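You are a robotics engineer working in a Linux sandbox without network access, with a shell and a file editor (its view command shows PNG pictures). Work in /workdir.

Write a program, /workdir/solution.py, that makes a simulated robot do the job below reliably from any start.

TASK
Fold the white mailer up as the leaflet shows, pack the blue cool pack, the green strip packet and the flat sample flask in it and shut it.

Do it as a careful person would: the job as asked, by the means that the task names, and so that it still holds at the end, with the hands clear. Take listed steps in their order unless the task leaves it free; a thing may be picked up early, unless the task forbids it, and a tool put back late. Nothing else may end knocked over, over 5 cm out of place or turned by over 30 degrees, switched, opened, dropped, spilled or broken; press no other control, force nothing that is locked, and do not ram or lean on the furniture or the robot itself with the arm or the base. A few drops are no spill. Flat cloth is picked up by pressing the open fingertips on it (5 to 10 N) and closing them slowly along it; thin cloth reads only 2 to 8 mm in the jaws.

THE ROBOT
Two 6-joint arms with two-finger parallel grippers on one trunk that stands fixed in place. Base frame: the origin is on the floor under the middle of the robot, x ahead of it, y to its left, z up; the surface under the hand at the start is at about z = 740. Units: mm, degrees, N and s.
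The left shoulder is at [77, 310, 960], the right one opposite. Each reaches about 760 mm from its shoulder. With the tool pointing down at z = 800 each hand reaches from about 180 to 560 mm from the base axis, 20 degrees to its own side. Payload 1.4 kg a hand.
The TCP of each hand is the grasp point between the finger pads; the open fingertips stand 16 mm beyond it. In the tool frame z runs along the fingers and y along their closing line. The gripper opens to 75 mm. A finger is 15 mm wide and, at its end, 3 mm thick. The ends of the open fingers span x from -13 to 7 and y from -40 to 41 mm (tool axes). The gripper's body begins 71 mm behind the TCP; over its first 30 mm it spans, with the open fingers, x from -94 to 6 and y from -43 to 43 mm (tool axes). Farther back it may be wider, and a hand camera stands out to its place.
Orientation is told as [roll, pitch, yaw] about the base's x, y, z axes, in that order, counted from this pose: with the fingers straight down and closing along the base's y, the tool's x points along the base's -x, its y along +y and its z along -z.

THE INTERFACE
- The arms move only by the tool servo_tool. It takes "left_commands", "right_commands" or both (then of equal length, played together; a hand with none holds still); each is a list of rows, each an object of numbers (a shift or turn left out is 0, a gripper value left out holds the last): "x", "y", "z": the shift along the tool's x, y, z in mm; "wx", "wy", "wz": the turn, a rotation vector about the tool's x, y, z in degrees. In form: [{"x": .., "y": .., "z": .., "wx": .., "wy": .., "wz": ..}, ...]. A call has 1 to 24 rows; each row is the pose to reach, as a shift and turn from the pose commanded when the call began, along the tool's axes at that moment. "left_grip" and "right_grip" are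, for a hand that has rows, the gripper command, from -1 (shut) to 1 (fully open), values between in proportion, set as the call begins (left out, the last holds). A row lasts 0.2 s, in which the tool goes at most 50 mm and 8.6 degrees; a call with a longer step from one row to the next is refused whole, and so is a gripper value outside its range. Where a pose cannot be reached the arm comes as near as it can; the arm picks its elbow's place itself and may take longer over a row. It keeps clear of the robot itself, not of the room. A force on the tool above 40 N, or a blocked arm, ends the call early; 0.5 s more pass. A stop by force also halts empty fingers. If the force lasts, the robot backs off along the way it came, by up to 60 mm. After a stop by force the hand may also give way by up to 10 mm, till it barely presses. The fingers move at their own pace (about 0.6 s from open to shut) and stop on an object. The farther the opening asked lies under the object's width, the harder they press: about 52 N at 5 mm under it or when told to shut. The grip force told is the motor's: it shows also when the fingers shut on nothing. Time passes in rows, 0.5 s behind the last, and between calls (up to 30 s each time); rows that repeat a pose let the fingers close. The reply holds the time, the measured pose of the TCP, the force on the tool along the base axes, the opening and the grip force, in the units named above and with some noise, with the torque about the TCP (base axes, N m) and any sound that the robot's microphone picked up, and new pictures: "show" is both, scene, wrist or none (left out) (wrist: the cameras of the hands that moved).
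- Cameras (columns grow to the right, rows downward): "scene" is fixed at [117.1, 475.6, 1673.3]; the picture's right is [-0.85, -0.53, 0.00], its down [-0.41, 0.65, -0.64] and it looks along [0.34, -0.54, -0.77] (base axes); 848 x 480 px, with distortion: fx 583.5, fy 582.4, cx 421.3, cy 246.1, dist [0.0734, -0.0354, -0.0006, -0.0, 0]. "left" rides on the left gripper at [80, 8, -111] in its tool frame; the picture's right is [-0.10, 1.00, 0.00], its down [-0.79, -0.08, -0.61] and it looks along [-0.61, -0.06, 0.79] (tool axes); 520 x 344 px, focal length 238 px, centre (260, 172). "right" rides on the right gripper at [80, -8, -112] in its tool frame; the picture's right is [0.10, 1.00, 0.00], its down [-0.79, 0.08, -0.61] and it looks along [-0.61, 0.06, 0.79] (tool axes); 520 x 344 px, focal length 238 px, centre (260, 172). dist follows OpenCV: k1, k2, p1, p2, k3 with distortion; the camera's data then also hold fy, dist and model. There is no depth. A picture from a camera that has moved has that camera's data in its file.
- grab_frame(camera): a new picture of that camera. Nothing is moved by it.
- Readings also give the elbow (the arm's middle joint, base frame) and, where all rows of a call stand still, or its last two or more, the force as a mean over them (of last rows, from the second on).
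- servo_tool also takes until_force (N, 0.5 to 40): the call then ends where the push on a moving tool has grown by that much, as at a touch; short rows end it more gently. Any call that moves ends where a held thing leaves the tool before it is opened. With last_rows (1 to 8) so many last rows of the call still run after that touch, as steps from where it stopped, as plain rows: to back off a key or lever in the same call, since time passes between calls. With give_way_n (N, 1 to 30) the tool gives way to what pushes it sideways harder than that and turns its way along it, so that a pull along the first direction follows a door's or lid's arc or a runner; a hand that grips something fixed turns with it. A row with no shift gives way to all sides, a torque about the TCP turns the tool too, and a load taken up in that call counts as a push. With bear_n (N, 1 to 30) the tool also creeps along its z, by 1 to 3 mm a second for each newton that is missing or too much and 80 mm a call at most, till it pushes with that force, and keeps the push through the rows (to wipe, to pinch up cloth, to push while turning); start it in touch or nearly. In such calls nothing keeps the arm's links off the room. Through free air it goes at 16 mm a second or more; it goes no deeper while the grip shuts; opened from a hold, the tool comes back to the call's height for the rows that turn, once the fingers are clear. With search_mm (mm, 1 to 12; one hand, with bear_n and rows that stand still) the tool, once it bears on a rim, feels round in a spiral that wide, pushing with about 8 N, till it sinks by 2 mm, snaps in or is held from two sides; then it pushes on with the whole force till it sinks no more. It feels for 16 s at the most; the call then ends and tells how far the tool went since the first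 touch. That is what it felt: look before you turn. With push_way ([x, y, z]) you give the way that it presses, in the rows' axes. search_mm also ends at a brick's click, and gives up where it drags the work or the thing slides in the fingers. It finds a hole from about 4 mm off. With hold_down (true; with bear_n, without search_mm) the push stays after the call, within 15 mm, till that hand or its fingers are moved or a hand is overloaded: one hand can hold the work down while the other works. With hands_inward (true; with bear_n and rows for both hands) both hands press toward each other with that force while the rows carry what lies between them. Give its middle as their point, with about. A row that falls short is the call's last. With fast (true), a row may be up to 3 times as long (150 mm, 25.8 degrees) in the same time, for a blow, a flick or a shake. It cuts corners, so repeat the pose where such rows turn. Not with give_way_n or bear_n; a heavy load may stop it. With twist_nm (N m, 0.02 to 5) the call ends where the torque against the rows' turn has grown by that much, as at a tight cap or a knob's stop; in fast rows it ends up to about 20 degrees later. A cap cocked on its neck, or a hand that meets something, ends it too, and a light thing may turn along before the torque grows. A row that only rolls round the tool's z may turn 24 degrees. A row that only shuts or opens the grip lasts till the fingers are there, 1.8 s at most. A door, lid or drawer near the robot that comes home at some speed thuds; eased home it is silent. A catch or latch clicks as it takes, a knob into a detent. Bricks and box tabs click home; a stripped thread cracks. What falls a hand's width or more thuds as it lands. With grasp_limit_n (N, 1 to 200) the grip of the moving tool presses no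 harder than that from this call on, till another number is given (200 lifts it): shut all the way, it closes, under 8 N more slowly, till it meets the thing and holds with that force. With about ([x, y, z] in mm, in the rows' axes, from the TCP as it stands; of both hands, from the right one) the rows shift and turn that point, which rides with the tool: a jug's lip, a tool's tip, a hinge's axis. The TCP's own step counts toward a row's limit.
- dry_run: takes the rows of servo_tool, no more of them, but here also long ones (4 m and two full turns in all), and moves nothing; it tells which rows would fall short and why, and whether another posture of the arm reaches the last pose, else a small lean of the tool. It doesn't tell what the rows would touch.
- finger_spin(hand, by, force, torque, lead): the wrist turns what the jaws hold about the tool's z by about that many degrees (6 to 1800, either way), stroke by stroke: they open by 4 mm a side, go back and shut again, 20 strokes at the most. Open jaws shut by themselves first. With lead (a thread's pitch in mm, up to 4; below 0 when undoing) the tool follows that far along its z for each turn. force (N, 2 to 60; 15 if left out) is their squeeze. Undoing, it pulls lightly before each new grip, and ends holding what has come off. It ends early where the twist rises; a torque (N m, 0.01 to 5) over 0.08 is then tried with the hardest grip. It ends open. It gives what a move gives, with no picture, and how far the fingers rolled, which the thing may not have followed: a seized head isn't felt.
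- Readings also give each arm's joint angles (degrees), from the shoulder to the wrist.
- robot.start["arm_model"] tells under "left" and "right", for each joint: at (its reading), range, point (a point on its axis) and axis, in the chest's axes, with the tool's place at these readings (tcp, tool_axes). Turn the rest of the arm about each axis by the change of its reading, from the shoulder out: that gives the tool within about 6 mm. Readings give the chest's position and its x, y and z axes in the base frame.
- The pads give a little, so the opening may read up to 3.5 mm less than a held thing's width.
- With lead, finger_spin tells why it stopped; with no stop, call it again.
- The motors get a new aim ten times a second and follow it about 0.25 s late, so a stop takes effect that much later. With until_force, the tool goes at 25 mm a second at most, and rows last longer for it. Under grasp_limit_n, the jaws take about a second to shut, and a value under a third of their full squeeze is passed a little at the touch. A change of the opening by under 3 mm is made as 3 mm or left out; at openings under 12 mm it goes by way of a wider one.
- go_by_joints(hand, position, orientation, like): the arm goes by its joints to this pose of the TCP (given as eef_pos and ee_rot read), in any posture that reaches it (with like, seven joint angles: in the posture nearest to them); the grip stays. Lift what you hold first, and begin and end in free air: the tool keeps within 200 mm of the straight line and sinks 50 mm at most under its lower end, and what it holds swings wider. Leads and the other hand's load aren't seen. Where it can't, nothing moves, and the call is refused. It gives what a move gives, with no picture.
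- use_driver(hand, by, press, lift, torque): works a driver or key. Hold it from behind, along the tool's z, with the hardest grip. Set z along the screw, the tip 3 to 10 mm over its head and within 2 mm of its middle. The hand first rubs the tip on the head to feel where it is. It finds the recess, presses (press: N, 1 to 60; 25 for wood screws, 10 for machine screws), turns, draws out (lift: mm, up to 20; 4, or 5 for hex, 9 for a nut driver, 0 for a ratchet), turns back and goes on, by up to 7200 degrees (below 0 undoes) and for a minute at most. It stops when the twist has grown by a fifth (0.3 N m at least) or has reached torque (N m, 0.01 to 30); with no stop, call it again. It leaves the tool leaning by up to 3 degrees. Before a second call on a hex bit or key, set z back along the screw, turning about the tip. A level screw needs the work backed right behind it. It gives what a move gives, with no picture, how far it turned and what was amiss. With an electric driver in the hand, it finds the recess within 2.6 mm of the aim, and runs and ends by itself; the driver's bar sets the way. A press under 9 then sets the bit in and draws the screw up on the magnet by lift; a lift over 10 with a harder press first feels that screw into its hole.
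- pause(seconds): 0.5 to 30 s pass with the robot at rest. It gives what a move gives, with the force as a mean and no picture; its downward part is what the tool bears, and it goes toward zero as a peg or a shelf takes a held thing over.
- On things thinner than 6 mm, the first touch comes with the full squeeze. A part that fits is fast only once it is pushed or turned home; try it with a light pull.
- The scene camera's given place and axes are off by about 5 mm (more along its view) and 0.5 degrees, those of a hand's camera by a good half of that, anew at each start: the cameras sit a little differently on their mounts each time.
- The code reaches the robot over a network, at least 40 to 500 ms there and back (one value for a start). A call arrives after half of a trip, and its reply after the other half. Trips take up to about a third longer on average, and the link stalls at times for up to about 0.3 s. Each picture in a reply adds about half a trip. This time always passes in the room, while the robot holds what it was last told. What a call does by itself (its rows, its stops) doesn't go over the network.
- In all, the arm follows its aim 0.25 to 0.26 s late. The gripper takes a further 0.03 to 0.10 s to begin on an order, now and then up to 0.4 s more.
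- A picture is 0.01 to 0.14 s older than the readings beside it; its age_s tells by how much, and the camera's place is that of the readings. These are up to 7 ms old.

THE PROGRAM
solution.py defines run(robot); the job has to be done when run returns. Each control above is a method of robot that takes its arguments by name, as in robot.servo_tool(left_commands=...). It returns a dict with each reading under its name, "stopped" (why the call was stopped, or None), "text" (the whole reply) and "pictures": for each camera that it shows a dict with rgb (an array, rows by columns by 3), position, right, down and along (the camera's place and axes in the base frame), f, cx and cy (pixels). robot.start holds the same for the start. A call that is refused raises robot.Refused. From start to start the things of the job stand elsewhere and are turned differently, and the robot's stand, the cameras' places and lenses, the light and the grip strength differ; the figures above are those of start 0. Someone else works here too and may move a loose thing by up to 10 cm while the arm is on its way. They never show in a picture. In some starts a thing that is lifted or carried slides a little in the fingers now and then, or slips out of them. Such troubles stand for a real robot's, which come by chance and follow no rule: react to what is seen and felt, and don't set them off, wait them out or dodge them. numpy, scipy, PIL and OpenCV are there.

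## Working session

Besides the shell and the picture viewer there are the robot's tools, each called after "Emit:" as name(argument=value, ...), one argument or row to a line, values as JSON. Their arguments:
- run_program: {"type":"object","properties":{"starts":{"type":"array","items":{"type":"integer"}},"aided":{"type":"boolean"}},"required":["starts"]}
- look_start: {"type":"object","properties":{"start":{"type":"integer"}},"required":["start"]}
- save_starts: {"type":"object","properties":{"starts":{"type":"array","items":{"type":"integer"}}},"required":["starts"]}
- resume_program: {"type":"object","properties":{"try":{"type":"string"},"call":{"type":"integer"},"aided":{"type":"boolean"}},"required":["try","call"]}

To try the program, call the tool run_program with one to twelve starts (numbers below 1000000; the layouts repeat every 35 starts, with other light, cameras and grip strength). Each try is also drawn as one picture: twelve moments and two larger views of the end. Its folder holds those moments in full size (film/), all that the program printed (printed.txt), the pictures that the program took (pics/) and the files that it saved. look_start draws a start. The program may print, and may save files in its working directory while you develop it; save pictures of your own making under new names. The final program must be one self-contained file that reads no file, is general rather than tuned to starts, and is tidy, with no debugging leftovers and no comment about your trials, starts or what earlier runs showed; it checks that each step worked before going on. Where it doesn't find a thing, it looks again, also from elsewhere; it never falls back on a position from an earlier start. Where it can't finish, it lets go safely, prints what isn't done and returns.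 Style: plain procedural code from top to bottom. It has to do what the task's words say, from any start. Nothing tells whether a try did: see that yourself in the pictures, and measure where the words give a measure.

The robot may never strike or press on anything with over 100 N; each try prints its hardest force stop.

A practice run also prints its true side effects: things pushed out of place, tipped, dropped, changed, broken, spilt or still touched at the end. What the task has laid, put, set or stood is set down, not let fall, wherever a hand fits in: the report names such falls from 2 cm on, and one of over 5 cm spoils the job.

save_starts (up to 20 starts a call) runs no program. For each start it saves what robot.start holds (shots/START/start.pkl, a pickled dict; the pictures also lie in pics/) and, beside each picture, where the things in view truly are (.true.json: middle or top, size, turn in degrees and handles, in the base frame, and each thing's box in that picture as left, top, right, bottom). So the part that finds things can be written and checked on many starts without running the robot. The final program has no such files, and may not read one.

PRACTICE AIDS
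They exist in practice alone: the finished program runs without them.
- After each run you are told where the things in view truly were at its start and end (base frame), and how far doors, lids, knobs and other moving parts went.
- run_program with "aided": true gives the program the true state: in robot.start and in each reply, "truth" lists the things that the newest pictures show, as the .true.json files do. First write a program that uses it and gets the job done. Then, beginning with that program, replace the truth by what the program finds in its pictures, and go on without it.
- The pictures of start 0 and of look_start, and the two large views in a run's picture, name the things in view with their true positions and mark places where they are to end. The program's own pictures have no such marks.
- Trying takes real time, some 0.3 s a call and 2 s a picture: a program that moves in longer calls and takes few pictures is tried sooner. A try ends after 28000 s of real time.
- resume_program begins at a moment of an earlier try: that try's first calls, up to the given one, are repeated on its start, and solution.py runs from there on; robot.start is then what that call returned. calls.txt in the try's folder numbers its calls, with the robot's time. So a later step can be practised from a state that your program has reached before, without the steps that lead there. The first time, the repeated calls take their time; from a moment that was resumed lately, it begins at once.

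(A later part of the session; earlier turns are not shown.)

Emit:
run_program(
  starts=[70,73,77,84,85,89,90,95,96,100,102,104],
)

```text
start 70: the program ran to its end; ended at 584 s after 411 calls; force stops 0; side effects: none; picture: runs/070_start70/film.png
truly, at the start (base frame, mm): white mailer middle [420.0, -94.0, 741.0], turned -112.0 degrees; blue cool pack middle [429.0, 237.0, 748.0], turned 178.0 degrees; white mailer inside top [424.0, -95.0, 743.0], turned -112.0 degrees; green strip packet middle [625.0, 145.0, 748.0], turned 70.0 degrees; flat sample flask middle [694.0, -312.0, 750.0], turned -169.0 degrees; white mailer left front ear middle [387.0, 48.0, 741.0], turned to -0.0 degrees (shut 90.0, open 0.0); white mailer right front ear middle [298.0, -172.0, 741.0], turned to -0.0 degrees (shut 90.0, open 0.0); white mailer front wall middle [341.0, -62.0, 741.0], turned to 0.0 degrees (shut 90.0, open 0.0); white mailer left outer wall middle [469.0, 27.0, 741.0], turned to -0.0 degrees (shut 90.0, open 0.0); white mailer left wall top middle [482.0, 59.0, 741.0], turned to 0.0 degrees (shut 90.0, open 0.0); white mailer left inner wall middle [495.0, 91.0, 741.0], turned to 0.0 degrees (shut 90.0, open 0.0); white mailer right outer wall middle [371.0, -214.0, 741.0], turned to -0.0 degrees (shut 90.0, open 0.0); white mailer right wall top middle [358.0, -247.0, 741.0], turned to 0.0 degrees (shut 90.0, open 0.0); white mailer right inner wall middle [346.0, -278.0, 741.0], turned to 0.0 degrees (shut 90.0, open 0.0); white mailer right back ear middle [454.0, -235.0, 741.0], turned to 0.0 degrees (shut 90.0, open 0.0); white mailer left back ear middle [542.0, -15.0, 741.0], turned to 0.0 degrees (shut 90.0, open 0.0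)
truly, at the end (base frame, mm): white mailer left wall top middle [395.0, 109.0, 805.0], turned to 87.0 degrees (shut 90.0, open 0.0); white mailer right wall top middle [405.0, -81.0, 805.0], turned to 81.2 degrees (shut 90.0, open 0.0); white mailer left lid wing middle [396.0, 99.0, 779.0], turned to 95.1 degrees (shut 90.0, open 0.0); white mailer right lid wing middle [405.0, -71.0, 779.0], turned to 94.8 degrees (shut 90.0, open 0.0); white mailer left outer wall middle [394.0, 112.0, 773.0], turned to 89.6 degrees (shut 90.0, open 0.0); white mailer left inner wall middle [395.0, 105.0, 774.0], turned to 92.3 degrees (shut 90.0, open 0.0); white mailer right outer wall middle [405.0, -84.0, 773.0], turned to 89.6 degrees (shut 90.0, open 0.0); white mailer right inner wall middle [404.0, -77.0, 775.0], turned to 98.1 degrees (shut 90.0, open 0.0); white mailer lid middle [400.0, 14.0, 802.0], turned to 91.4 degrees (shut 90.0, open 0.0); white mailer front wall middle [345.0, 11.0, 773.0], turned to 89.2 degrees (shut 90.0, open 0.0); white mailer tuck flap middle [348.0, 11.0, 772.0], turned to 88.2 degrees (shut 90.0, open 0.0); white mailer back wall middle [453.0, 17.0, 773.0], turned to 91.1 degrees (shut 90.0, open 0.0)
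truly, parts that move: white mailer left front ear turns from 90 (shut) to 0 (open) degrees: -0 at the start, -20.6 to 172 on the way, 89.5 at the end; white mailer right front ear turns from 90 (shut) to 0 (open) degrees: -0 at the start, -20.6 to 172 on the way, 89.5 at the end; white mailer front wall turns from 90 (shut) to 0 (open) degrees: 0 at the start, 0 to 145.4 on the way, 89.2 at the end; white mailer left outer wall turns from 90 (shut) to 0 (open) degrees: -0 at the start, -0 to 91 on the way, 89.6 at the end; white mailer left wall top turns from 90 (shut) to 0 (open) degrees: 0 at the start, -0.1 to 97.4 on the way, 87 at the end; white mailer left inner wall turns from 90 (shut) to 0 (open) degrees: 0 at the start, 0 to 110.6 on the way, 92.3 at the end; white mailer right outer wall turns from 90 (shut) to 0 (open) degrees: -0 at the start, -0 to 90.4 on the way, 89.6 at the end; white mailer right wall top turns from 90 (shut) to 0 (open) degrees: 0 at the start, 0 to 98.4 on the way, 81.2 at the end
The mailer is folded, packed and shut.

start 73: the program ran to its end; ended at 710 s after 439 calls; force stops 0; side effects: none; picture: runs/070_start73/film.png
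truly, at the start (base frame, mm): white mailer middle [294.0, 7.0, 741.0], turned -129.0 degrees; blue cool pack middle [237.0, 263.0, 748.0], turned 132.0 degrees; white mailer inside top [297.0, 4.0, 743.0], turned -129.0 degrees; green strip packet middle [366.0, 312.0, 748.0], turned 23.0 degrees; flat sample flask middle [329.0, -313.0, 750.0], turned -64.0 degrees; white mailer right outer wall middle [212.0, -94.0, 741.0], turned to -0.0 degrees (shut 90.0, open 0.0); white mailer right back ear middle [284.0, -138.0, 741.0], turned to 0.0 degrees (shut 90.0, open 0.0); white mailer back wall middle [360.0, -47.0, 741.0], turned to -0.0 degrees (shut 90.0, open 0.0); white mailer left front ear middle [303.0, 152.0, 741.0], turned to -0.0 degrees (shut 90.0, open 0.0); white mailer right wall top middle [190.0, -121.0, 741.0], turned to 0.0 degrees (shut 90.0, open 0.0); white mailer right front ear middle [153.0, -32.0, 741.0], turned to -0.0 degrees (shut 90.0, open 0.0); white mailer front wall middle [227.0, 61.0, 741.0], turned to 0.0 degrees (shut 90.0, open 0.0); white mailer right inner wall middle [168.0, -148.0, 741.0], turned to 0.0 degrees (shut 90.0, open 0.0); white mailer left outer wall middle [376.0, 108.0, 741.0], turned to -0.0 degrees (shut 90.0, open 0.0); white mailer left wall top middle [398.0, 135.0, 741.0], turned to 0.0 degrees (shut 90.0, open 0.0); white mailer right lid wing middle [356.0, -186.0, 741.0], turned to 0.0 degrees (shut 90.0, open 0.0)
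truly, at the end (base frame, mm): white mailer left wall top middle [380.0, 111.0, 805.0], turned to 88.7 degrees (shut 90.0, open 0.0); white mailer right wall top middle [392.0, -79.0, 805.0], turned to 85.1 degrees (shut 90.0, open 0.0); white mailer left lid wing middle [382.0, 101.0, 779.0], turned to 94.4 degrees (shut 90.0, open 0.0); white mailer left outer wall middle [380.0, 114.0, 773.0], turned to 89.6 degrees (shut 90.0, open 0.0); white mailer left inner wall middle [380.0, 107.0, 774.0], turned to 90.6 degrees (shut 90.0, open 0.0); white mailer right lid wing middle [392.0, -69.0, 779.0], turned to 94.3 degrees (shut 90.0, open 0.0); white mailer right outer wall middle [392.0, -82.0, 773.0], turned to 89.6 degrees (shut 90.0, open 0.0); white mailer right inner wall middle [391.0, -75.0, 774.0], turned to 94.2 degrees (shut 90.0, open 0.0); white mailer lid middle [386.0, 16.0, 802.0], turned to 91.4 degrees (shut 90.0, open 0.0); white mailer front wall middle [331.0, 13.0, 773.0], turned to 89.2 degrees (shut 90.0, open 0.0); white mailer tuck flap middle [334.0, 13.0, 772.0], turned to 88.2 degrees (shut 90.0, open 0.0); white mailer back wall middle [439.0, 19.0, 773.0], turned to 91.2 degrees (shut 90.0, open 0.0); leaflet middle [735.0, -3.0, 873.0], turned -104.0 degrees
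truly, parts that move: white mailer right outer wall turns from 90 (shut) to 0 (open) degrees: -0 at the start, -2 to 90.4 on the way, 89.6 at the end; white mailer right back ear turns from 90 (shut) to 0 (open) degrees: 0 at the start, -1.9 to 172 on the way, 89.5 at the end; white mailer back wall turns from 90 (shut) to 0 (open) degrees: -0 at the start, -0.3 to 140.9 on the way, 91.2 at the end; white mailer left front ear turns from 90 (shut) to 0 (open) degrees: -0 at the start, -22.9 to 172 on the way, 89.5 at the end; white mailer right wall top turns from 90 (shut) to 0 (open) degrees: 0 at the start, -0.7 to 98.1 on the way, 85.1 at the end; white mailer right front ear turns from 90 (shut) to 0 (open) degrees: -0 at the start, -22.9 to 172 on the way, 89.5 at the end; white mailer front wall turns from 90 (shut) to 0 (open) degrees: 0 at the start, 0 to 146.3 on the way, 89.2 at the end; white mailer right inner wall turns from 90 (shut) to 0 (open) degrees: 0 at the start, -0.5 to 109.7 on the way, 94.2 at the end
Could not lay the cool pack aside: stopped in row 10 (left hand): the held thing left the tool; the commanded pose is now the measured one
The mailer is folded, packed and shut.

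start 77: the program ran to its end; ended at 724 s after 433 calls; force stops 0; side effects: none; picture: runs/070_start77/film.png
truly, at the start (base frame, mm): white mailer middle [515.0, -50.0, 741.0], turned 97.0 degrees; blue cool pack middle [448.0, 238.0, 748.0], turned 82.0 degrees; white mailer inside top [511.0, -51.0, 743.0], turned 97.0 degrees; green strip packet middle [761.0, 259.0, 748.0], turned -21.0 degrees; flat sample flask middle [605.0, -370.0, 750.0], turned -60.0 degrees; white mailer lid middle [347.0, -72.0, 741.0], turned to -0.0 degrees (shut 90.0, open 0.0); white mailer tuck flap middle [268.0, -82.0, 741.0], turned to -0.0 degrees (shut 90.0, open 0.0); white mailer left lid wing middle [361.0, -181.0, 741.0], turned to 0.0 degrees (shut 90.0, open 0.0); white mailer back wall middle [430.0, -61.0, 741.0], turned to -0.0 degrees (shut 90.0, open 0.0); white mailer left back ear middle [447.0, -179.0, 741.0], turned to 0.0 degrees (shut 90.0, open 0.0); white mailer right lid wing middle [333.0, 38.0, 741.0], turned to 0.0 degrees (shut 90.0, open 0.0); white mailer right back ear middle [417.0, 57.0, 741.0], turned to 0.0 degrees (shut 90.0, open 0.0); white mailer left outer wall middle [532.0, -179.0, 741.0], turned to -0.0 degrees (shut 90.0, open 0.0); white mailer left wall top middle [536.0, -214.0, 741.0], turned to 0.0 degrees (shut 90.0, open 0.0); white mailer left inner wall middle [541.0, -248.0, 741.0], turned to 0.0 degrees (shut 90.0, open 0.0); white mailer right outer wall middle [499.0, 79.0, 741.0], turned to -0.0 degrees (shut 90.0, open 0.0)
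truly, at the end (base frame, mm): white mailer left wall top middle [385.0, 106.0, 805.0], turned to 84.9 degrees (shut 90.0, open 0.0); white mailer right wall top middle [397.0, -84.0, 805.0], turned to 85.2 degrees (shut 90.0, open 0.0); white mailer left lid wing middle [387.0, 96.0, 779.0], turned to 95.3 degrees (shut 90.0, open 0.0); white mailer left outer wall middle [385.0, 110.0, 773.0], turned to 89.6 degrees (shut 90.0, open 0.0); white mailer left inner wall middle [386.0, 103.0, 774.0], turned to 94.4 degrees (shut 90.0, open 0.0); white mailer right lid wing middle [398.0, -73.0, 779.0], turned to 95.5 degrees (shut 90.0, open 0.0); white mailer right outer wall middle [398.0, -87.0, 773.0], turned to 89.6 degrees (shut 90.0, open 0.0); white mailer right inner wall middle [397.0, -80.0, 774.0], turned to 94.1 degrees (shut 90.0, open 0.0); white mailer lid middle [392.0, 11.0, 802.0], turned to 91.4 degrees (shut 90.0, open 0.0); white mailer front wall middle [337.0, 8.0, 773.0], turned to 89.2 degrees (shut 90.0, open 0.0); white mailer tuck flap middle [340.0, 8.0, 772.0], turned to 88.2 degrees (shut 90.0, open 0.0); white mailer back wall middle [445.0, 15.0, 773.0], turned to 91.2 degrees (shut 90.0, open 0.0)
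truly, parts that move: white mailer lid turns from 90 (shut) to 0 (open) degrees: -0 at the start, -9.3 to 91.4 on the way, 91.4 at the end; white mailer tuck flap turns from 90 (shut) to 0 (open) degrees: -0 at the start, -1 to 117.7 on the way, 88.2 at the end; white mailer left lid wing turns from 90 (shut) to 0 (open) degrees: 0 at the start, 0 to 172 on the way, 95.3 at the end; white mailer back wall turns from 90 (shut) to 0 (open) degrees: -0 at the start, -0.2 to 140.4 on the way, 91.2 at the end; white mailer left back ear turns from 90 (shut) to 0 (open) degrees: 0 at the start, -8.7 to 172 on the way, 89.8 at the end; white mailer right lid wing turns from 90 (shut) to 0 (open) degrees: 0 at the start, 0 to 172 on the way, 95.5 at the end; white mailer right back ear turns from 90 (shut) to 0 (open) degrees: 0 at the start, -1.1 to 172 on the way, 89.5 at the end; white mailer left outer wall turns from 90 (shut) to 0 (open) degrees: -0 at the start, -0 to 91.3 on the way, 89.6 at the end
The mailer is folded, packed and shut.

start 84: the program ran to its end; ended at 612 s after 410 calls; force stops 0; side effects: none; picture: runs/070_start84/film.png
truly, at the start (base frame, mm): white mailer middle [438.0, 51.0, 741.0], turned -99.0 degrees; blue cool pack middle [451.0, 452.0, 748.0], turned 69.0 degrees; white mailer inside top [442.0, 51.0, 743.0], turned -99.0 degrees; green strip packet middle [591.0, 350.0, 748.0], turned 177.0 degrees; flat sample flask middle [603.0, -181.0, 750.0], turned -144.0 degrees; white mailer left front ear middle [375.0, 182.0, 741.0], turned to -0.0 degrees (shut 90.0, open 0.0); white mailer left wall top middle [465.0, 214.0, 741.0], turned to 0.0 degrees (shut 90.0, open 0.0); white mailer left inner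 wall middle [471.0, 248.0, 741.0], turned to 0.0 degrees (shut 90.0, open 0.0); white mailer left outer wall middle [459.0, 180.0, 741.0], turned to -0.0 degrees (shut 90.0, open 0.0); white mailer front wall middle [354.0, 65.0, 741.0], turned to 0.0 degrees (shut 90.0, open 0.0); white mailer left back ear middle [540.0, 155.0, 741.0], turned to 0.0 degrees (shut 90.0, open 0.0); white mailer right inner wall middle [405.0, -145.0, 741.0], turned to 0.0 degrees (shut 90.0, open 0.0); white mailer back wall middle [522.0, 37.0, 741.0], turned to -0.0 degrees (shut 90.0, open 0.0); white mailer right wall top middle [411.0, -111.0, 741.0], turned to 0.0 degrees (shut 90.0, open 0.0); white mailer right front ear middle [335.0, -52.0, 741.0], turned to -0.0 degrees (shut 90.0, open 0.0); white mailer left lid wing middle [623.0, 132.0, 741.0], turned to 0.0 degrees (shut 90.0, open 0.0)
truly, at the end (base frame, mm): white mailer right wall top middle [384.0, -83.0, 805.0], turned to 85.0 degrees (shut 90.0, open 0.0); white mailer left wall top middle [380.0, 107.0, 805.0], turned to 86.1 degrees (shut 90.0, open 0.0); white mailer right lid wing middle [385.0, -73.0, 779.0], turned to 95.4 degrees (shut 90.0, open 0.0); white mailer right outer wall middle [384.0, -86.0, 773.0], turned to 89.6 degrees (shut 90.0, open 0.0); white mailer right inner wall middle [384.0, -79.0, 774.0], turned to 94.3 degrees (shut 90.0, open 0.0); white mailer left lid wing middle [381.0, 97.0, 779.0], turned to 95.1 degrees (shut 90.0, open 0.0); white mailer left outer wall middle [380.0, 111.0, 773.0], turned to 89.6 degrees (shut 90.0, open 0.0); white mailer left inner wall middle [380.0, 103.0, 774.0], turned to 93.2 degrees (shut 90.0, open 0.0); white mailer lid middle [382.0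, 12.0, 802.0], turned to 91.3 degrees (shut 90.0, open 0.0); white mailer front wall middle [328.0, 11.0, 773.0], turned to 89.2 degrees (shut 90.0, open 0.0); white mailer tuck flap middle [331.0, 11.0, 772.0], turned to 88.2 degrees (shut 90.0, open 0.0); white mailer back wall middle [435.0, 13.0, 773.0], turned to 91.2 degrees (shut 90.0, open 0.0)
truly, parts that move: white mailer left front ear turns from 90 (shut) to 0 (open) degrees: -0 at the start, -22.2 to 172 on the way, 89.5 at the end; white mailer left wall top turns from 90 (shut) to 0 (open) degrees: 0 at the start, -0.1 to 97.6 on the way, 86.1 at the end; white mailer left inner wall turns from 90 (shut) to 0 (open) degrees: 0 at the start, 0 to 110.1 on the way, 93.2 at the end; white mailer left outer wall turns from 90 (shut) to 0 (open) degrees: -0 at the start, -0.1 to 91.1 on the way, 89.6 at the end; white mailer front wall turns from 90 (shut) to 0 (open) degrees: 0 at the start, 0 to 146 on the way, 89.2 at the end; white mailer left back ear turns from 90 (shut) to 0 (open) degrees: 0 at the start, -11.2 to 169.4 on the way, 89.5 at the end; white mailer right inner wall turns from 90 (shut) to 0 (open) degrees: 0 at the start, 0 to 109.4 on the way, 94.3 at the end; white mailer back wall turns from 90 (shut) to 0 (open) degrees: -0 at the start, -2.5 to 141.5 on the way, 91.2 at the end
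The mailer is folded, packed and shut.

start 85: the program ran to its end; ended at 629 s after 442 calls; force stops 1, the hardest at 40 N; side effects: none; picture: runs/070_start85/film.png
truly, at the start (base frame, mm): white mailer middle [356.0, 65.0, 741.0], turned -171.0 degrees; blue cool pack middle [279.0, 321.0, 748.0], turned -135.0 degrees; white mailer inside top [356.0, 62.0, 743.0], turned -171.0 degrees; green strip packet middle [458.0, 334.0, 748.0], turned 86.0 degrees; flat sample flask middle [443.0, -327.0, 750.0], turned -47.0 degrees; white mailer right back ear middle [252.0, -37.0, 741.0], turned to 0.0 degrees (shut 90.0, open 0.0); white mailer right lid wing middle [274.0, -120.0, 741.0], turned to 0.0 degrees (shut 90.0, open 0.0); white mailer right outer wall middle [227.0, 45.0, 741.0], turned to -0.0 degrees (shut 90.0, open 0.0); white mailer back wall middle [369.0, -19.0, 741.0], turned to -0.0 degrees (shut 90.0, open 0.0); white mailer right wall top middle [193.0, 39.0, 741.0], turned to -0.0 degrees (shut 90.0, open 0.0); white mailer lid middle [383.0, -102.0, 741.0], turned to -0.0 degrees (shut 90.0, open 0.0); white mailer right inner wall middle [159.0, 34.0, 741.0], turned to -0.0 degrees (shut 90.0, open 0.0); white mailer front wall middle [342.0, 150.0, 741.0], turned to 0.0 degrees (shut 90.0, open 0.0); white mailer right front ear middle [225.0, 130.0, 741.0], turned to -0.0 degrees (shut 90.0, open 0.0); white mailer tuck flap middle [395.0, -181.0, 741.0], turned to -0.0 degrees (shut 90.0, open 0.0); white mailer left front ear middle [459.0, 167.0, 741.0], turned to -0.0 degrees (shut 90.0, open 0.0)
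truly, at the end (base frame, mm): white mailer left wall top middle [386.0, 100.0, 805.0], turned to 83.0 degrees (shut 90.0, open 0.0); white mailer right wall top middle [395.0, -90.0, 805.0], turned to 85.1 degrees (shut 90.0, open 0.0); white mailer left lid wing middle [387.0, 90.0, 779.0], turned to 94.7 degrees (shut 90.0, open 0.0); white mailer right lid wing middle [395.0, -81.0, 779.0], turned to 93.9 degrees (shut 90.0, open 0.0); white mailer left outer wall middle [385.0, 103.0, 773.0], turned to 89.6 degrees (shut 90.0, open 0.0); white mailer left inner wall middle [386.0, 96.0, 774.0], turned to 96.3 degrees (shut 90.0, open 0.0); white mailer right outer wall middle [395.0, -94.0, 773.0], turned to 89.6 degrees (shut 90.0, open 0.0); white mailer right inner wall middle [394.0, -87.0, 774.0], turned to 94.3 degrees (shut 90.0, open 0.0); white mailer lid middle [390.0, 5.0, 802.0], turned to 91.3 degrees (shut 90.0, open 0.0); white mailer front wall middle [336.0, 2.0, 773.0], turned to 89.2 degrees (shut 90.0, open 0.0); white mailer tuck flap middle [339.0, 2.0, 772.0], turned to 88.3 degrees (shut 90.0, open 0.0); white mailer back wall middle [443.0, 7.0, 773.0], turned to 91.2 degrees (shut 90.0, open 0.0); leaflet middle [751.0, 41.0, 873.0], turned -86.0 degrees
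truly, parts that move: white mailer right back ear turns from 90 (shut) to 0 (open) degrees: 0 at the start, -1 to 171.4 on the way, 89.5 at the end; white mailer right lid wing turns from 90 (shut) to 0 (open) degrees: 0 at the start, 0 to 172 on the way, 93.9 at the end; white mailer right outer wall turns from 90 (shut) to 0 (open) degrees: -0 at the start, -0.1 to 90.4 on the way, 89.6 at the end; white mailer back wall turns from 90 (shut) to 0 (open) degrees: -0 at the start, -0.2 to 140.5 on the way, 91.2 at the end; white mailer right wall top turns from 90 (shut) to 0 (open) degrees: -0 at the start, -0.1 to 98.2 on the way, 85.1 at the end; white mailer lid turns from 90 (shut) to 0 (open) degrees: -0 at the start, -7.8 to 91.4 on the way, 91.3 at the end; white mailer right inner wall turns from 90 (shut) to 0 (open) degrees: -0 at the start, -0 to 109.9 on the way, 94.3 at the end; white mailer front wall turns from 90 (shut) to 0 (open) degrees: 0 at the start, 0 to 145.5 on the way, 89.2 at the end
Could not raise the front wall: stopped in row 1 (left hand): the force on the tool passed its limit at 40 N (the readings are from after the stop); the commanded pose is now the measured one
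The mailer is folded, packed and shut.

start 89: the program ran to its end; ended at 740 s after 440 calls; force stops 0; side effects: none; picture: runs/070_start89/film.png
truly, at the start (base frame, mm): white mailer middle [521.0, 0.0, 741.0], turned 52.0 degrees; blue cool pack middle [504.0, 442.0, 748.0], turned -2.0 degrees; white mailer inside top [518.0, 2.0, 743.0], turned 52.0 degrees; green strip packet middle [706.0, 363.0, 748.0], turned -98.0 degrees; flat sample flask middle [468.0, -361.0, 750.0], turned -88.0 degrees; white mailer tuck flap middle [325.0, 154.0, 741.0], turned to -0.0 degrees (shut 90.0, open 0.0); white mailer right lid wing middle [456.0, 191.0, 741.0], turned to 0.0 degrees (shut 90.0, open 0.0); white mailer lid middle [388.0, 104.0, 741.0], turned to -0.0 degrees (shut 90.0, open 0.0); white mailer left lid wing middle [319.0, 18.0, 741.0], turned to 0.0 degrees (shut 90.0, open 0.0); white mailer back wall middle [454.0, 53.0, 741.0], turned to -0.0 degrees (shut 90.0, open 0.0); white mailer right back ear middle [528.0, 145.0, 741.0], turned to 0.0 degrees (shut 90.0, open 0.0); white mailer left back ear middle [381.0, -42.0, 741.0], turned to 0.0 degrees (shut 90.0, open 0.0); white mailer right outer wall middle [601.0, 102.0, 741.0], turned to -0.0 degrees (shut 90.0, open 0.0); white mailer right wall top middle [623.0, 129.0, 741.0], turned to 0.0 degrees (shut 90.0, open 0.0); white mailer right inner wall middle [644.0, 156.0, 741.0], turned to 0.0 degrees (shut 90.0, open 0.0); white mailer left inner wall middle [398.0, -157.0, 741.0], turned to 0.0 degrees (shut 90.0, open 0.0)
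truly, at the end (base frame, mm): white mailer left wall top middle [405.0, 89.0, 804.0], turned to 92.8 degrees (shut 90.0, open 0.0); white mailer right wall top middle [412.0, -101.0, 805.0], turned to 85.0 degrees (shut 90.0, open 0.0); white mailer left lid wing middle [407.0, 79.0, 779.0], turned to 94.5 degrees (shut 90.0, open 0.0); white mailer right lid wing middle [413.0, -91.0, 779.0], turned to 95.6 degrees (shut 90.0, open 0.0); white mailer left outer wall middle [405.0, 92.0, 773.0], turned to 89.6 degrees (shut 90.0, open 0.0); white mailer right outer wall middle [412.0, -105.0, 773.0], turned to 89.6 degrees (shut 90.0, open 0.0); white mailer left inner wall middle [406.0, 85.0, 773.0], turned to 86.6 degrees (shut 90.0, open 0.0); white mailer right inner wall middle [412.0, -98.0, 774.0], turned to 94.3 degrees (shut 90.0, open 0.0); white mailer lid middle [409.0, -6.0, 802.0], turned to 91.4 degrees (shut 90.0, open 0.0); white mailer front wall middle [354.0, -8.0, 773.0], turned to 89.2 degrees (shut 90.0, open 0.0); white mailer tuck flap middle [357.0, -8.0, 772.0], turned to 88.2 degrees (shut 90.0, open 0.0); white mailer back wall middle [462.0, -4.0, 773.0], turned to 91.2 degrees (shut 90.0, open 0.0)
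truly, parts that move: white mailer tuck flap turns from 90 (shut) to 0 (open) degrees: -0 at the start, -1.4 to 120.2 on the way, 88.2 at the end; white mailer right lid wing turns from 90 (shut) to 0 (open) degrees: 0 at the start, 0 to 172 on the way, 95.6 at the end; white mailer lid turns from 90 (shut) to 0 (open) degrees: -0 at the start, -6.5 to 91.4 on the way, 91.4 at the end; white mailer left lid wing turns from 90 (shut) to 0 (open) degrees: 0 at the start, 0 to 172 on the way, 94.5 at the end; white mailer back wall turns from 90 (shut) to 0 (open) degrees: -0 at the start, -0.2 to 140.4 on the way, 91.2 at the end; white mailer right back ear turns from 90 (shut) to 0 (open) degrees: 0 at the start, -1.1 to 169.4 on the way, 89.5 at the end; white mailer left back ear turns from 90 (shut) to 0 (open) degrees: 0 at the start, -8.9 to 172 on the way, 90 at the end; white mailer right outer wall turns from 90 (shut) to 0 (open) degrees: -0 at the start, -0.1 to 90.4 on the way, 89.6 at the end
Could not lay the cool pack aside: stopped in row 6 (left hand): the held thing left the tool; the commanded pose is now the measured one
The mailer is folded, packed and shut.

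start 90: the program ran to its end; ended at 616 s after 424 calls; force stops 0; side effects: none; picture: runs/070_start90/film.png
truly, at the start (base frame, mm): white mailer middle [500.0, -54.0, 741.0], turned 174.0 degrees; blue cool pack middle [402.0, 226.0, 748.0], turned 175.0 degrees; white mailer inside top [500.0, -58.0, 743.0], turned 174.0 degrees; green strip packet middle [549.0, 171.0, 748.0], turned -155.0 degrees; flat sample flask middle [662.0, -361.0, 750.0], turned -101.0 degrees; white mailer right back ear middle [373.0, -125.0, 741.0], turned to 0.0 degrees (shut 90.0, open 0.0); white mailer right wall top middle [336.0, -37.0, 741.0], turned to -0.0 degrees (shut 90.0, open 0.0); white mailer right inner wall middle [302.0, -33.0, 741.0], turned to -0.0 degrees (shut 90.0, open 0.0); white mailer right outer wall middle [371.0, -40.0, 741.0], turned to -0.0 degrees (shut 90.0, open 0.0); white mailer right lid wing middle [373.0, -211.0, 741.0], turned to 0.0 degrees (shut 90.0, open 0.0); white mailer right front ear middle [391.0, 42.0, 741.0], turned to -0.0 degrees (shut 90.0, open 0.0); white mailer back wall middle [491.0, -139.0, 741.0], turned to -0.0 degrees (shut 90.0, open 0.0); white mailer lid middle [483.0, -222.0, 741.0], turned to -0.0 degrees (shut 90.0, open 0.0); white mailer front wall middle [509.0, 31.0, 741.0], turned to 0.0 degrees (shut 90.0, open 0.0); white mailer tuck flap middle [475.0, -302.0, 741.0], turned to -0.0 degrees (shut 90.0, open 0.0); white mailer left back ear middle [610.0, -150.0, 741.0], turned to 0.0 degrees (shut 90.0, open 0.0)
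truly, at the end (base frame, mm): white mailer left wall top middle [383.0, 108.0, 804.0], turned to 91.4 degrees (shut 90.0, open 0.0); white mailer right wall top middle [392.0, -82.0, 805.0], turned to 84.3 degrees (shut 90.0, open 0.0); white mailer left lid wing middle [384.0, 98.0, 779.0], turned to 94.8 degrees (shut 90.0, open 0.0); white mailer left outer wall middle [383.0, 111.0, 773.0], turned to 89.6 degrees (shut 90.0, open 0.0); white mailer left inner wall middle [383.0, 104.0, 773.0], turned to 87.9 degrees (shut 90.0, open 0.0); white mailer right lid wing middle [392.0, -72.0, 779.0], turned to 95.6 degrees (shut 90.0, open 0.0); white mailer right outer wall middle [392.0, -85.0, 773.0], turned to 89.6 degrees (shut 90.0, open 0.0); white mailer right inner wall middle [392.0, -78.0, 774.0], turned to 95.0 degrees (shut 90.0, open 0.0); white mailer lid middle [388.0, 13.0, 802.0], turned to 91.4 degrees (shut 90.0, open 0.0); white mailer front wall middle [333.0, 10.0, 773.0], turned to 89.2 degrees (shut 90.0, open 0.0); white mailer tuck flap middle [336.0, 10.0, 772.0], turned to 88.2 degrees (shut 90.0, open 0.0); white mailer back wall middle [441.0, 15.0, 773.0], turned to 91.2 degrees (shut 90.0, open 0.0)
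truly, parts that move: white mailer right back ear turns from 90 (shut) to 0 (open) degrees: 0 at the start, -1 to 171.4 on the way, 89.5 at the end; white mailer right wall top turns from 90 (shut) to 0 (open) degrees: -0 at the start, -0.1 to 98.1 on the way, 84.3 at the end; white mailer right inner wall turns from 90 (shut) to 0 (open) degrees: -0 at the start, -0 to 106.5 on the way, 95 at the end; white mailer right outer wall turns from 90 (shut) to 0 (open) degrees: -0 at the start, -0.1 to 90.4 on the way, 89.6 at the end; white mailer right lid wing turns from 90 (shut) to 0 (open) degrees: 0 at the start, 0 to 172 on the way, 95.6 at the end; white mailer right front ear turns from 90 (shut) to 0 (open) degrees: -0 at the start, -19.6 to 172 on the way, 89.5 at the end; white mailer back wall turns from 90 (shut) to 0 (open) degrees: -0 at the start, -0.3 to 140.6 on the way, 91.2 at the end; white mailer lid turns from 90 (shut) to 0 (open) degrees: -0 at the start, -6 to 91.4 on the way, 91.4 at the end
The mailer is folded, packed and shut.

start 95: the program ran to its end; ended at 624 s after 413 calls; force stops 0; side effects: none; picture: runs/070_start95/film.png
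truly, at the start (base frame, mm): white mailer middle [423.0, -61.0, 741.0], turned 6.0 degrees; blue cool pack middle [232.0, 287.0, 748.0], turned -71.0 degrees; white mailer inside top [423.0, -57.0, 743.0], turned 6.0 degrees; green strip packet middle [375.0, 379.0, 748.0], turned -163.0 degrees; flat sample flask middle [476.0, -264.0, 750.0], turned 25.0 degrees; white mailer left outer wall middle [294.0, -74.0, 741.0], turned to -0.0 degrees (shut 90.0, open 0.0); white mailer left wall top middle [259.0, -78.0, 741.0], turned to 0.0 degrees (shut 90.0, open 0.0); white mailer left front ear middle [313.0, -157.0, 741.0], turned to -0.0 degrees (shut 90.0, open 0.0); white mailer left inner wall middle [225.0, -81.0, 741.0], turned to 0.0 degrees (shut 90.0, open 0.0); white mailer left back ear middle [296.0, 11.0, 741.0], turned to 0.0 degrees (shut 90.0, open 0.0); white mailer front wall middle [432.0, -146.0, 741.0], turned to 0.0 degrees (shut 90.0, open 0.0); white mailer left lid wing middle [296.0, 97.0, 741.0], turned to 0.0 degrees (shut 90.0, open 0.0); white mailer back wall middle [414.0, 24.0, 741.0], turned to -0.0 degrees (shut 90.0, open 0.0); white mailer lid middle [406.0, 108.0, 741.0], turned to -0.0 degrees (shut 90.0, open 0.0); white mailer tuck flap middle [398.0, 188.0, 741.0], turned to -0.0 degrees (shut 90.0, open 0.0); white mailer right front ear middle [550.0, -133.0, 741.0], turned to -0.0 degrees (shut 90.0, open 0.0)
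truly, at the end (base frame, mm): white mailer left wall top middle [395.0, 96.0, 805.0], turned to 87.3 degrees (shut 90.0, open 0.0); white mailer right wall top middle [391.0, -94.0, 805.0], turned to 85.4 degrees (shut 90.0, open 0.0); white mailer left lid wing middle [396.0, 86.0, 779.0], turned to 95.2 degrees (shut 90.0, open 0.0); white mailer right lid wing middle [392.0, -85.0, 779.0], turned to 94.0 degrees (shut 90.0, open 0.0); white mailer right outer wall middle [391.0, -98.0, 773.0], turned to 89.6 degrees (shut 90.0, open 0.0); white mailer left outer wall middle [395.0, 99.0, 773.0], turned to 89.6 degrees (shut 90.0, open 0.0); white mailer left inner wall middle [395.0, 92.0, 774.0], turned to 92.0 degrees (shut 90.0, open 0.0); white mailer right inner wall middle [391.0, -91.0, 774.0], turned to 94.0 degrees (shut 90.0, open 0.0); white mailer lid middle [393.0, 1.0, 802.0], turned to 91.4 degrees (shut 90.0, open 0.0); white mailer front wall middle [338.0, 2.0, 773.0], turned to 89.2 degrees (shut 90.0, open 0.0); white mailer tuck flap middle [341.0, 2.0, 772.0], turned to 88.2 degrees (shut 90.0, open 0.0); white mailer back wall middle [446.0, 0.0, 773.0], turned to 91.1 degrees (shut 90.0, open 0.0)
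truly, parts that move: white mailer left outer wall turns from 90 (shut) to 0 (open) degrees: -0 at the start, -0 to 91.1 on the way, 89.6 at the end; white mailer left wall top turns from 90 (shut) to 0 (open) degrees: 0 at the start, 0 to 97.7 on the way, 87.3 at the end; white mailer left front ear turns from 90 (shut) to 0 (open) degrees: -0 at the start, -20.1 to 172 on the way, 89.5 at the end; white mailer left inner wall turns from 90 (shut) to 0 (open) degrees: 0 at the start, 0 to 109.9 on the way, 92 at the end; white mailer left back ear turns from 90 (shut) to 0 (open) degrees: 0 at the start, -9 to 169.8 on the way, 89.8 at the end; white mailer front wall turns from 90 (shut) to 0 (open) degrees: 0 at the start, 0 to 145.2 on the way, 89.2 at the end; white mailer left lid wing turns from 90 (shut) to 0 (open) degrees: 0 at the start, 0 to 172 on the way, 95.2 at the end; white mailer back wall turns from 90 (shut) to 0 (open) degrees: -0 at the start, -0.2 to 140.5 on the way, 91.1 at the end
The mailer is folded, packed and shut.

start 96: the program ran to its end; ended at 662 s after 446 calls; force stops 1, the hardest at 40 N; side effects: none; picture: runs/070_start96/film.png
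truly, at the start (base frame, mm): white mailer middle [311.0, -5.0, 741.0], turned 144.0 degrees; blue cool pack middle [285.0, 477.0, 748.0], turned 79.0 degrees; white mailer inside top [309.0, -8.0, 743.0], turned 144.0 degrees; green strip packet middle [481.0, 416.0, 748.0], turned -172.0 degrees; flat sample flask middle [396.0, -304.0, 750.0], turned -10.0 degrees; white mailer right front ear middle [265.0, 133.0, 741.0], turned to -0.0 degrees (shut 90.0, open 0.0); white mailer back wall middle [261.0, -74.0, 741.0], turned to -0.0 degrees (shut 90.0, open 0.0); white mailer lid middle [212.0, -142.0, 741.0], turned to -0.0 degrees (shut 90.0, open 0.0); white mailer right back ear middle [166.0, -3.0, 741.0], turned to 0.0 degrees (shut 90.0, open 0.0); white mailer left back ear middle [358.0, -143.0, 741.0], turned to 0.0 degrees (shut 90.0, open 0.0); white mailer front wall middle [362.0, 64.0, 741.0], turned to 0.0 degrees (shut 90.0, open 0.0); white mailer right outer wall middle [206.0, 71.0, 741.0], turned to -0.0 degrees (shut 90.0, open 0.0); white mailer right wall top middle [178.0, 92.0, 741.0], turned to -0.0 degrees (shut 90.0, open 0.0); white mailer right inner wall middle [150.0, 112.0, 741.0], turned to -0.0 degrees (shut 90.0, open 0.0); white mailer left outer wall middle [416.0, -82.0, 741.0], turned to -0.0 degrees (shut 90.0, open 0.0); white mailer left lid wing middle [301.0, -207.0, 741.0], turned to 0.0 degrees (shut 90.0, open 0.0)
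truly, at the end (base frame, mm): white mailer left wall top middle [377.0, 103.0, 805.0], turned to 81.1 degrees (shut 90.0, open 0.0); white mailer right wall top middle [385.0, -87.0, 805.0], turned to 85.2 degrees (shut 90.0, open 0.0); white mailer left lid wing middle [378.0, 92.0, 779.0], turned to 95.4 degrees (shut 90.0, open 0.0); white mailer left outer wall middle [376.0, 106.0, 773.0], turned to 89.6 degrees (shut 90.0, open 0.0); white mailer left inner wall middle [377.0, 99.0, 775.0], turned to 98.1 degrees (shut 90.0, open 0.0); white mailer right lid wing middle [386.0, -77.0, 779.0], turned to 95.0 degrees (shut 90.0, open 0.0); white mailer right outer wall middle [385.0, -91.0, 773.0], turned to 89.6 degrees (shut 90.0, open 0.0); white mailer right inner wall middle [385.0, -84.0, 774.0], turned to 94.1 degrees (shut 90.0, open 0.0); white mailer lid middle [381.0, 8.0, 802.0], turned to 91.3 degrees (shut 90.0, open 0.0); white mailer front wall middle [326.0, 5.0, 773.0], turned to 89.2 degrees (shut 90.0, open 0.0); white mailer tuck flap middle [329.0, 5.0, 772.0], turned to 88.3 degrees (shut 90.0, open 0.0); white mailer back wall middle [434.0, 10.0, 773.0], turned to 91.2 degrees (shut 90.0, open 0.0); leaflet middle [762.0, 99.0, 873.0], turned -79.0 degrees
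truly, parts that move: white mailer right front ear turns from 90 (shut) to 0 (open) degrees: -0 at the start, -27.8 to 172 on the way, 89.5 at the end; white mailer back wall turns from 90 (shut) to 0 (open) degrees: -0 at the start, -0.3 to 141.7 on the way, 91.2 at the end; white mailer lid turns from 90 (shut) to 0 (open) degrees: -0 at the start, -8.3 to 91.4 on the way, 91.3 at the end; white mailer right back ear turns from 90 (shut) to 0 (open) degrees: 0 at the start, -1 to 172 on the way, 89.5 at the end; white mailer left back ear turns from 90 (shut) to 0 (open) degrees: 0 at the start, -11.6 to 167.4 on the way, 89.5 at the end; white mailer front wall turns from 90 (shut) to 0 (open) degrees: 0 at the start, 0 to 148.2 on the way, 89.2 at the end; white mailer right outer wall turns from 90 (shut) to 0 (open) degrees: -0 at the start, -0.1 to 90.4 on the way, 89.6 at the end; white mailer right wall top turns from 90 (shut) to 0 (open) degrees: -0 at the start, -0.1 to 98.1 on the way, 85.2 at the end
Could not slide the blank into place: row 2 is out of reach
While withdrawing the left hand: row 1 is out of reach
While withdrawing the left hand: row 1 is out of reach
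Could not roll the left side wall: stopped in row 9 (left hand): the force on the tool passed its limit at 40 N (the readings are from after the stop); the commanded pose is now the measured one
The mailer is folded, packed and shut.

start 100: the program ran to its end; ended at 620 s after 419 calls; force stops 1, the hardest at 40 N; side effects: none; picture: runs/070_start100/film.png
truly, at the start (base frame, mm): white mailer middle [442.0, -31.0, 741.0], turned -125.0 degrees; blue cool pack middle [461.0, 384.0, 748.0], turned 124.0 degrees; white mailer inside top [445.0, -33.0, 743.0], turned -125.0 degrees; green strip packet middle [673.0, 236.0, 748.0], turned -112.0 degrees; flat sample flask middle [520.0, -358.0, 750.0], turned -56.0 degrees; white mailer right front ear middle [305.0, -81.0, 741.0], turned to -0.0 degrees (shut 90.0, open 0.0); white mailer right outer wall middle [368.0, -138.0, 741.0], turned to -0.0 degrees (shut 90.0, open 0.0); white mailer right wall top middle [348.0, -167.0, 741.0], turned to 0.0 degrees (shut 90.0, open 0.0); white mailer right inner wall middle [328.0, -195.0, 741.0], turned to 0.0 degrees (shut 90.0, open 0.0); white mailer front wall middle [372.0, 17.0, 741.0], turned to 0.0 degrees (shut 90.0, open 0.0); white mailer right back ear middle [443.0, -177.0, 741.0], turned to 0.0 degrees (shut 90.0, open 0.0); white mailer back wall middle [512.0, -80.0, 741.0], turned to -0.0 degrees (shut 90.0, open 0.0); white mailer left front ear middle [440.0, 114.0, 741.0], turned to -0.0 degrees (shut 90.0, open 0.0); white mailer right lid wing middle [518.0, -218.0, 741.0], turned to 0.0 degrees (shut 90.0, open 0.0); white mailer left outer wall middle [516.0, 76.0, 741.0], turned to -0.0 degrees (shut 90.0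, open 0.0); white mailer lid middle [581.0, -128.0, 741.0], turned to -0.0 degrees (shut 90.0, open 0.0)
truly, at the end (base frame, mm): white mailer left wall top middle [383.0, 102.0, 805.0], turned to 82.6 degrees (shut 90.0, open 0.0); white mailer right wall top middle [389.0, -88.0, 805.0], turned to 85.2 degrees (shut 90.0, open 0.0); white mailer left lid wing middle [384.0, 92.0, 779.0], turned to 95.3 degrees (shut 90.0, open 0.0); white mailer left outer wall middle [383.0, 106.0, 773.0], turned to 89.6 degrees (shut 90.0, open 0.0); white mailer left inner wall middle [383.0, 99.0, 774.0], turned to 96.7 degrees (shut 90.0, open 0.0); white mailer right lid wing middle [390.0, -77.0, 779.0], turned to 95.6 degrees (shut 90.0, open 0.0); white mailer right outer wall middle [389.0, -91.0, 773.0], turned to 89.6 degrees (shut 90.0, open 0.0); white mailer right inner wall middle [389.0, -84.0, 774.0], turned to 94.1 degrees (shut 90.0, open 0.0); white mailer lid middle [386.0, 7.0, 802.0], turned to 91.3 degrees (shut 90.0, open 0.0); white mailer front wall middle [331.0, 6.0, 773.0], turned to 89.2 degrees (shut 90.0, open 0.0); white mailer tuck flap middle [334.0, 6.0, 772.0], turned to 88.3 degrees (shut 90.0, open 0.0); white mailer back wall middle [439.0, 9.0, 773.0], turned to 91.2 degrees (shut 90.0, open 0.0)
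truly, parts that move: white mailer right front ear turns from 90 (shut) to 0 (open) degrees: -0 at the start, -19.7 to 172 on the way, 89.5 at the end; white mailer right outer wall turns from 90 (shut) to 0 (open) degrees: -0 at the start, -0 to 90.4 on the way, 89.6 at the end; white mailer right wall top turns from 90 (shut) to 0 (open) degrees: 0 at the start, -0.2 to 98.8 on the way, 85.2 at the end; white mailer right inner wall turns from 90 (shut) to 0 (open) degrees: 0 at the start, 0 to 111 on the way, 94.1 at the end; white mailer front wall turns from 90 (shut) to 0 (open) degrees: 0 at the start, 0 to 145.1 on the way, 89.2 at the end; white mailer right back ear turns from 90 (shut) to 0 (open) degrees: 0 at the start, -1 to 172 on the way, 89.5 at the end; white mailer back wall turns from 90 (shut) to 0 (open) degrees: -0 at the start, -0.2 to 140.8 on the way, 91.2 at the end; white mailer left front ear turns from 90 (shut) to 0 (open) degrees: -0 at the start, -19.7 to 172 on the way, 89.5 at the end
Could not raise the front wall: stopped in row 1 (left hand): the force on the tool passed its limit at 40 N (the readings are from after the stop); the commanded pose is now the measured one
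The mailer is folded, packed and shut.

start 102: the program ran to its end; ended at 624 s after 447 calls; force stops 3, the hardest at 65 N; side effects: none; picture: runs/070_start102/film.png
truly, at the start (base frame, mm): white mailer middle [366.0, -64.0, 741.0], turned -49.0 degrees; blue cool pack middle [511.0, 259.0, 748.0], turned 53.0 degrees; white mailer inside top [369.0, -61.0, 743.0], turned -49.0 degrees; green strip packet middle [377.0, 331.0, 748.0], turned 178.0 degrees; flat sample flask middle [344.0, -275.0, 750.0], turned -24.0 degrees; white mailer right front ear middle [382.0, -208.0, 741.0], turned to -0.0 degrees (shut 90.0, open 0.0); white mailer front wall middle [302.0, -120.0, 741.0], turned to 0.0 degrees (shut 90.0, open 0.0); white mailer left lid wing middle [420.0, 131.0, 741.0], turned to 0.0 degrees (shut 90.0, open 0.0); white mailer left back ear middle [350.0, 81.0, 741.0], turned to 0.0 degrees (shut 90.0, open 0.0); white mailer right outer wall middle [452.0, -161.0, 741.0], turned to -0.0 degrees (shut 90.0, open 0.0); white mailer right wall top middle [475.0, -187.0, 741.0], turned to 0.0 degrees (shut 90.0, open 0.0); white mailer left wall top middle [257.0, 60.0, 741.0], turned to -0.0 degrees (shut 90.0, open 0.0); white mailer left inner wall middle [234.0, 85.0, 741.0], turned to 0.0 degrees (shut 90.0, open 0.0); white mailer right inner wall middle [498.0, -213.0, 741.0], turned to 0.0 degrees (shut 90.0, open 0.0); white mailer left outer wall middle [280.0, 34.0, 741.0], turned to -0.0 degrees (shut 90.0, open 0.0); white mailer right back ear middle [508.0, -97.0, 741.0], turned to 0.0 degrees (shut 90.0, open 0.0)
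truly, at the end (base frame, mm): white mailer middle [379.0, -10.0, 741.0], turned -91.0 degrees; blue cool pack middle [488.0, 397.0, 748.0], turned -1.0 degrees; white mailer inside top [383.0, -10.0, 743.0], turned -91.0 degrees; green strip packet middle [371.0, 400.0, 748.0], turned -180.0 degrees; flat sample flask middle [419.0, -422.0, 750.0], turned -2.0 degrees; white mailer right lid wing middle [432.0, -121.0, 857.0], turned to 0.0 degrees (shut 90.0, open 0.0); white mailer left lid wing middle [436.0, 99.0, 857.0], turned to -1.4 degrees (shut 90.0, open 0.0); white mailer tuck flap middle [435.0, -11.0, 937.0], turned to 0.2 degrees (shut 90.0, open 0.0); white mailer right wall top middle [378.0, -105.0, 805.0], turned to 85.8 degrees (shut 90.0, open 0.0); white mailer left wall top middle [380.0, 85.0, 805.0], turned to 83.9 degrees (shut 90.0, open 0.0); white mailer lid middle [434.0, -11.0, 857.0], turned to -0.9 degrees (shut 90.0, open 0.0); white mailer right outer wall middle [378.0, -109.0, 773.0], turned to 89.6 degrees (shut 90.0, open 0.0); white mailer right inner wall middle [378.0, -101.0, 774.0], turned to 93.5 degrees (shut 90.0, open 0.0); white mailer right front ear middle [347.0, -105.0, 772.0], turned to 89.5 degrees (shut 90.0, open 0.0); white mailer left outer wall middle [380.0, 88.0, 773.0], turned to 89.6 degrees (shut 90.0, open 0.0); white mailer left inner wall middle [380.0, 81.0, 774.0], turned to 95.4 degrees (shut 90.0, open 0.0)
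truly, parts that move: white mailer right front ear turns from 90 (shut) to 0 (open) degrees: -0 at the start, -19.4 to 172 on the way, 89.5 at the end; white mailer front wall turns from 90 (shut) to 0 (open) degrees: 0 at the start, 0 to 145 on the way, 89.5 at the end; white mailer left lid wing turns from 90 (shut) to 0 (open) degrees: 0 at the start, -1.5 to 0 on the way, -1.4 at the end; white mailer left back ear turns from 90 (shut) to 0 (open) degrees: 0 at the start, -9.7 to 170.6 on the way, 89.5 at the end; white mailer right outer wall turns from 90 (shut) to 0 (open) degrees: -0 at the start, -0 to 90.5 on the way, 89.6 at the end; white mailer right wall top turns from 90 (shut) to 0 (open) degrees: 0 at the start, -0.1 to 98.1 on the way, 85.8 at the end; white mailer left wall top turns from 90 (shut) to 0 (open) degrees: -0 at the start, -0 to 95.5 on the way, 83.9 at the end; white mailer left inner wall turns from 90 (shut) to 0 (open) degrees: 0 at the start, 0 to 109.9 on the way, 95.4 at the end
Could not raise the front wall: stopped in row 1 (left hand): the force on the tool passed its limit at 40 N (the readings are from after the stop); the commanded pose is now the measured one
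Could not roll the left side wall: stopped in row 2 (left hand): the force on the tool passed its limit at 65 N (the readings are from after the stop); the commanded pose is now the measured one
Could not roll the right side wall: stopped in row 2 (right hand): the force on the tool passed its limit at 56 N (the readings are from after the stop); the commanded pose is now the measured one
Could not roll the right side wall: the side wall's tabs did not click home
Could not roll the right side wall: the side wall's tabs did not click home
Could not roll the right side wall: the side wall's tabs did not click home
Not done: roll the right side wall; turn the box for packing; pack the cool pack; pack the strip packet; pack the flask; fold the right wing; fold the left wing; tuck the flap in; press the lid shut

start 104: the program ran to its end; ended at 661 s after 408 calls; force stops 0; side effects: none; picture: runs/070_start104/film.png
truly, at the start (base frame, mm): white mailer middle [377.0, -13.0, 741.0], turned -107.0 degrees; blue cool pack middle [367.0, 416.0, 748.0], turned 72.0 degrees; white mailer inside top [381.0, -15.0, 743.0], turned -107.0 degrees; green strip packet middle [558.0, 314.0, 748.0], turned 95.0 degrees; flat sample flask middle [503.0, -287.0, 750.0], turned 120.0 degrees; white mailer left front ear middle [332.0, 125.0, 741.0], turned to -0.0 degrees (shut 90.0, open 0.0); white mailer left wall top middle [426.0, 144.0, 741.0], turned to 0.0 degrees (shut 90.0, open 0.0); white mailer left inner wall middle [436.0, 177.0, 741.0], turned to 0.0 degrees (shut 90.0, open 0.0); white mailer left outer wall middle [415.0, 111.0, 741.0], turned to -0.0 degrees (shut 90.0, open 0.0); white mailer front wall middle [296.0, 12.0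, 741.0], turned to 0.0 degrees (shut 90.0, open 0.0); white mailer right inner wall middle [319.0, -204.0, 741.0], turned to 0.0 degrees (shut 90.0, open 0.0); white mailer right wall top middle [329.0, -171.0, 741.0], turned to 0.0 degrees (shut 90.0, open 0.0); white mailer left back ear middle [492.0, 76.0, 741.0], turned to 0.0 degrees (shut 90.0, open 0.0); white mailer right back ear middle [423.0, -152.0, 741.0], turned to 0.0 degrees (shut 90.0, open 0.0); white mailer right outer wall middle [339.0, -138.0, 741.0], turned to -0.0 degrees (shut 90.0, open 0.0); white mailer right lid wing middle [507.0, -168.0, 741.0], turned to 0.0 degrees (shut 90.0, open 0.0)
truly, at the end (base frame, mm): white mailer left wall top middle [383.0, 105.0, 805.0], turned to 84.0 degrees (shut 90.0, open 0.0); white mailer right wall top middle [397.0, -85.0, 805.0], turned to 85.4 degrees (shut 90.0, open 0.0); white mailer left lid wing middle [385.0, 94.0, 779.0], turned to 95.7 degrees (shut 90.0, open 0.0); white mailer left outer wall middle [383.0, 108.0, 773.0], turned to 89.6 degrees (shut 90.0, open 0.0); white mailer left inner wall middle [383.0, 101.0, 774.0], turned to 95.3 degrees (shut 90.0, open 0.0); white mailer right lid wing middle [398.0, -75.0, 779.0], turned to 95.0 degrees (shut 90.0, open 0.0); white mailer right outer wall middle [398.0, -89.0, 773.0], turned to 89.6 degrees (shut 90.0, open 0.0); white mailer right inner wall middle [397.0, -81.0, 774.0], turned to 94.0 degrees (shut 90.0, open 0.0); white mailer lid middle [390.0, 10.0, 802.0], turned to 91.3 degrees (shut 90.0, open 0.0); white mailer front wall middle [336.0, 6.0, 773.0], turned to 89.2 degrees (shut 90.0, open 0.0); white mailer tuck flap middle [339.0, 6.0, 772.0], turned to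 88.3 degrees (shut 90.0, open 0.0); white mailer back wall middle [443.0, 14.0, 773.0], turned to 91.2 degrees (shut 90.0, open 0.0)
truly, parts that move: white mailer left front ear turns from 90 (shut) to 0 (open) degrees: -0 at the start, -22.4 to 172 on the way, 89.5 at the end; white mailer left wall top turns from 90 (shut) to 0 (open) degrees: 0 at the start, 0 to 94.8 on the way, 84 at the end; white mailer left inner wall turns from 90 (shut) to 0 (open) degrees: 0 at the start, 0 to 110.7 on the way, 95.3 at the end; white mailer left outer wall turns from 90 (shut) to 0 (open) degrees: -0 at the start, -0 to 91.2 on the way, 89.6 at the end; white mailer front wall turns from 90 (shut) to 0 (open) degrees: 0 at the start, 0 to 146.1 on the way, 89.2 at the end; white mailer right inner wall turns from 90 (shut) to 0 (open) degrees: 0 at the start, 0 to 110.1 on the way, 94 at the end; white mailer right wall top turns from 90 (shut) to 0 (open) degrees: 0 at the start, -0.1 to 98 on the way, 85.4 at the end; white mailer left back ear turns from 90 (shut) to 0 (open) degrees: 0 at the start, -10.3 to 170.9 on the way, 89.8 at the end
Could not pack the cool pack: stopped in row 8 (left hand): the held thing left the tool; the commanded pose is now the measured one
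The mailer is folded, packed and shut.
```

```bash
cd /workdir; cp dev/main.py dev/main_070.py; ls runs/070_start102 runs/070_start102/* | head -60; grep -n -i "stop" runs/070_start102/calls.txt | cut -c1-300; sed -n 1,5p runs/070_start102/calls.txt | cut -c1-600
```

```text
runs/070_start102/calls.txt
runs/070_start102/film.png
runs/070_start102/printed.txt
runs/070_start102/solution.py

runs/070_start102:
calls.txt
film
film.png
pics
printed.txt
solution.py

runs/070_start102/film:
00_0s.png
01_25s.png
02_61s.png
03_82s.png
04_106s.png
05_136s.png
06_206s.png
07_264s.png
08_326s.png
09_403s.png
10_551s.png
11_624s.png

runs/070_start102/pics:
000_left.json
000_left.png
000_right.json
000_right.png
000_scene.json
000_scene.png
001_left.json
001_left.png
002_right.json
002_right.png
005_left.json
005_left.png
008_left.json
008_left.png
010_left.json
010_left.png
012_left.json
012_left.png
015_left.json
015_left.png
017_left.json
017_left.png
021_right.json
021_right.png
023_right.json
023_right.png
025_right.json
025_right.png
028_right.json
028_right.png
030_right.json
030_right.png
1 0.1 s grab_frame
2 0.5 s grab_frame
3 2.3 s servo_tool
4 4.0 s servo_tool
5 4.2 s grab_frame
```

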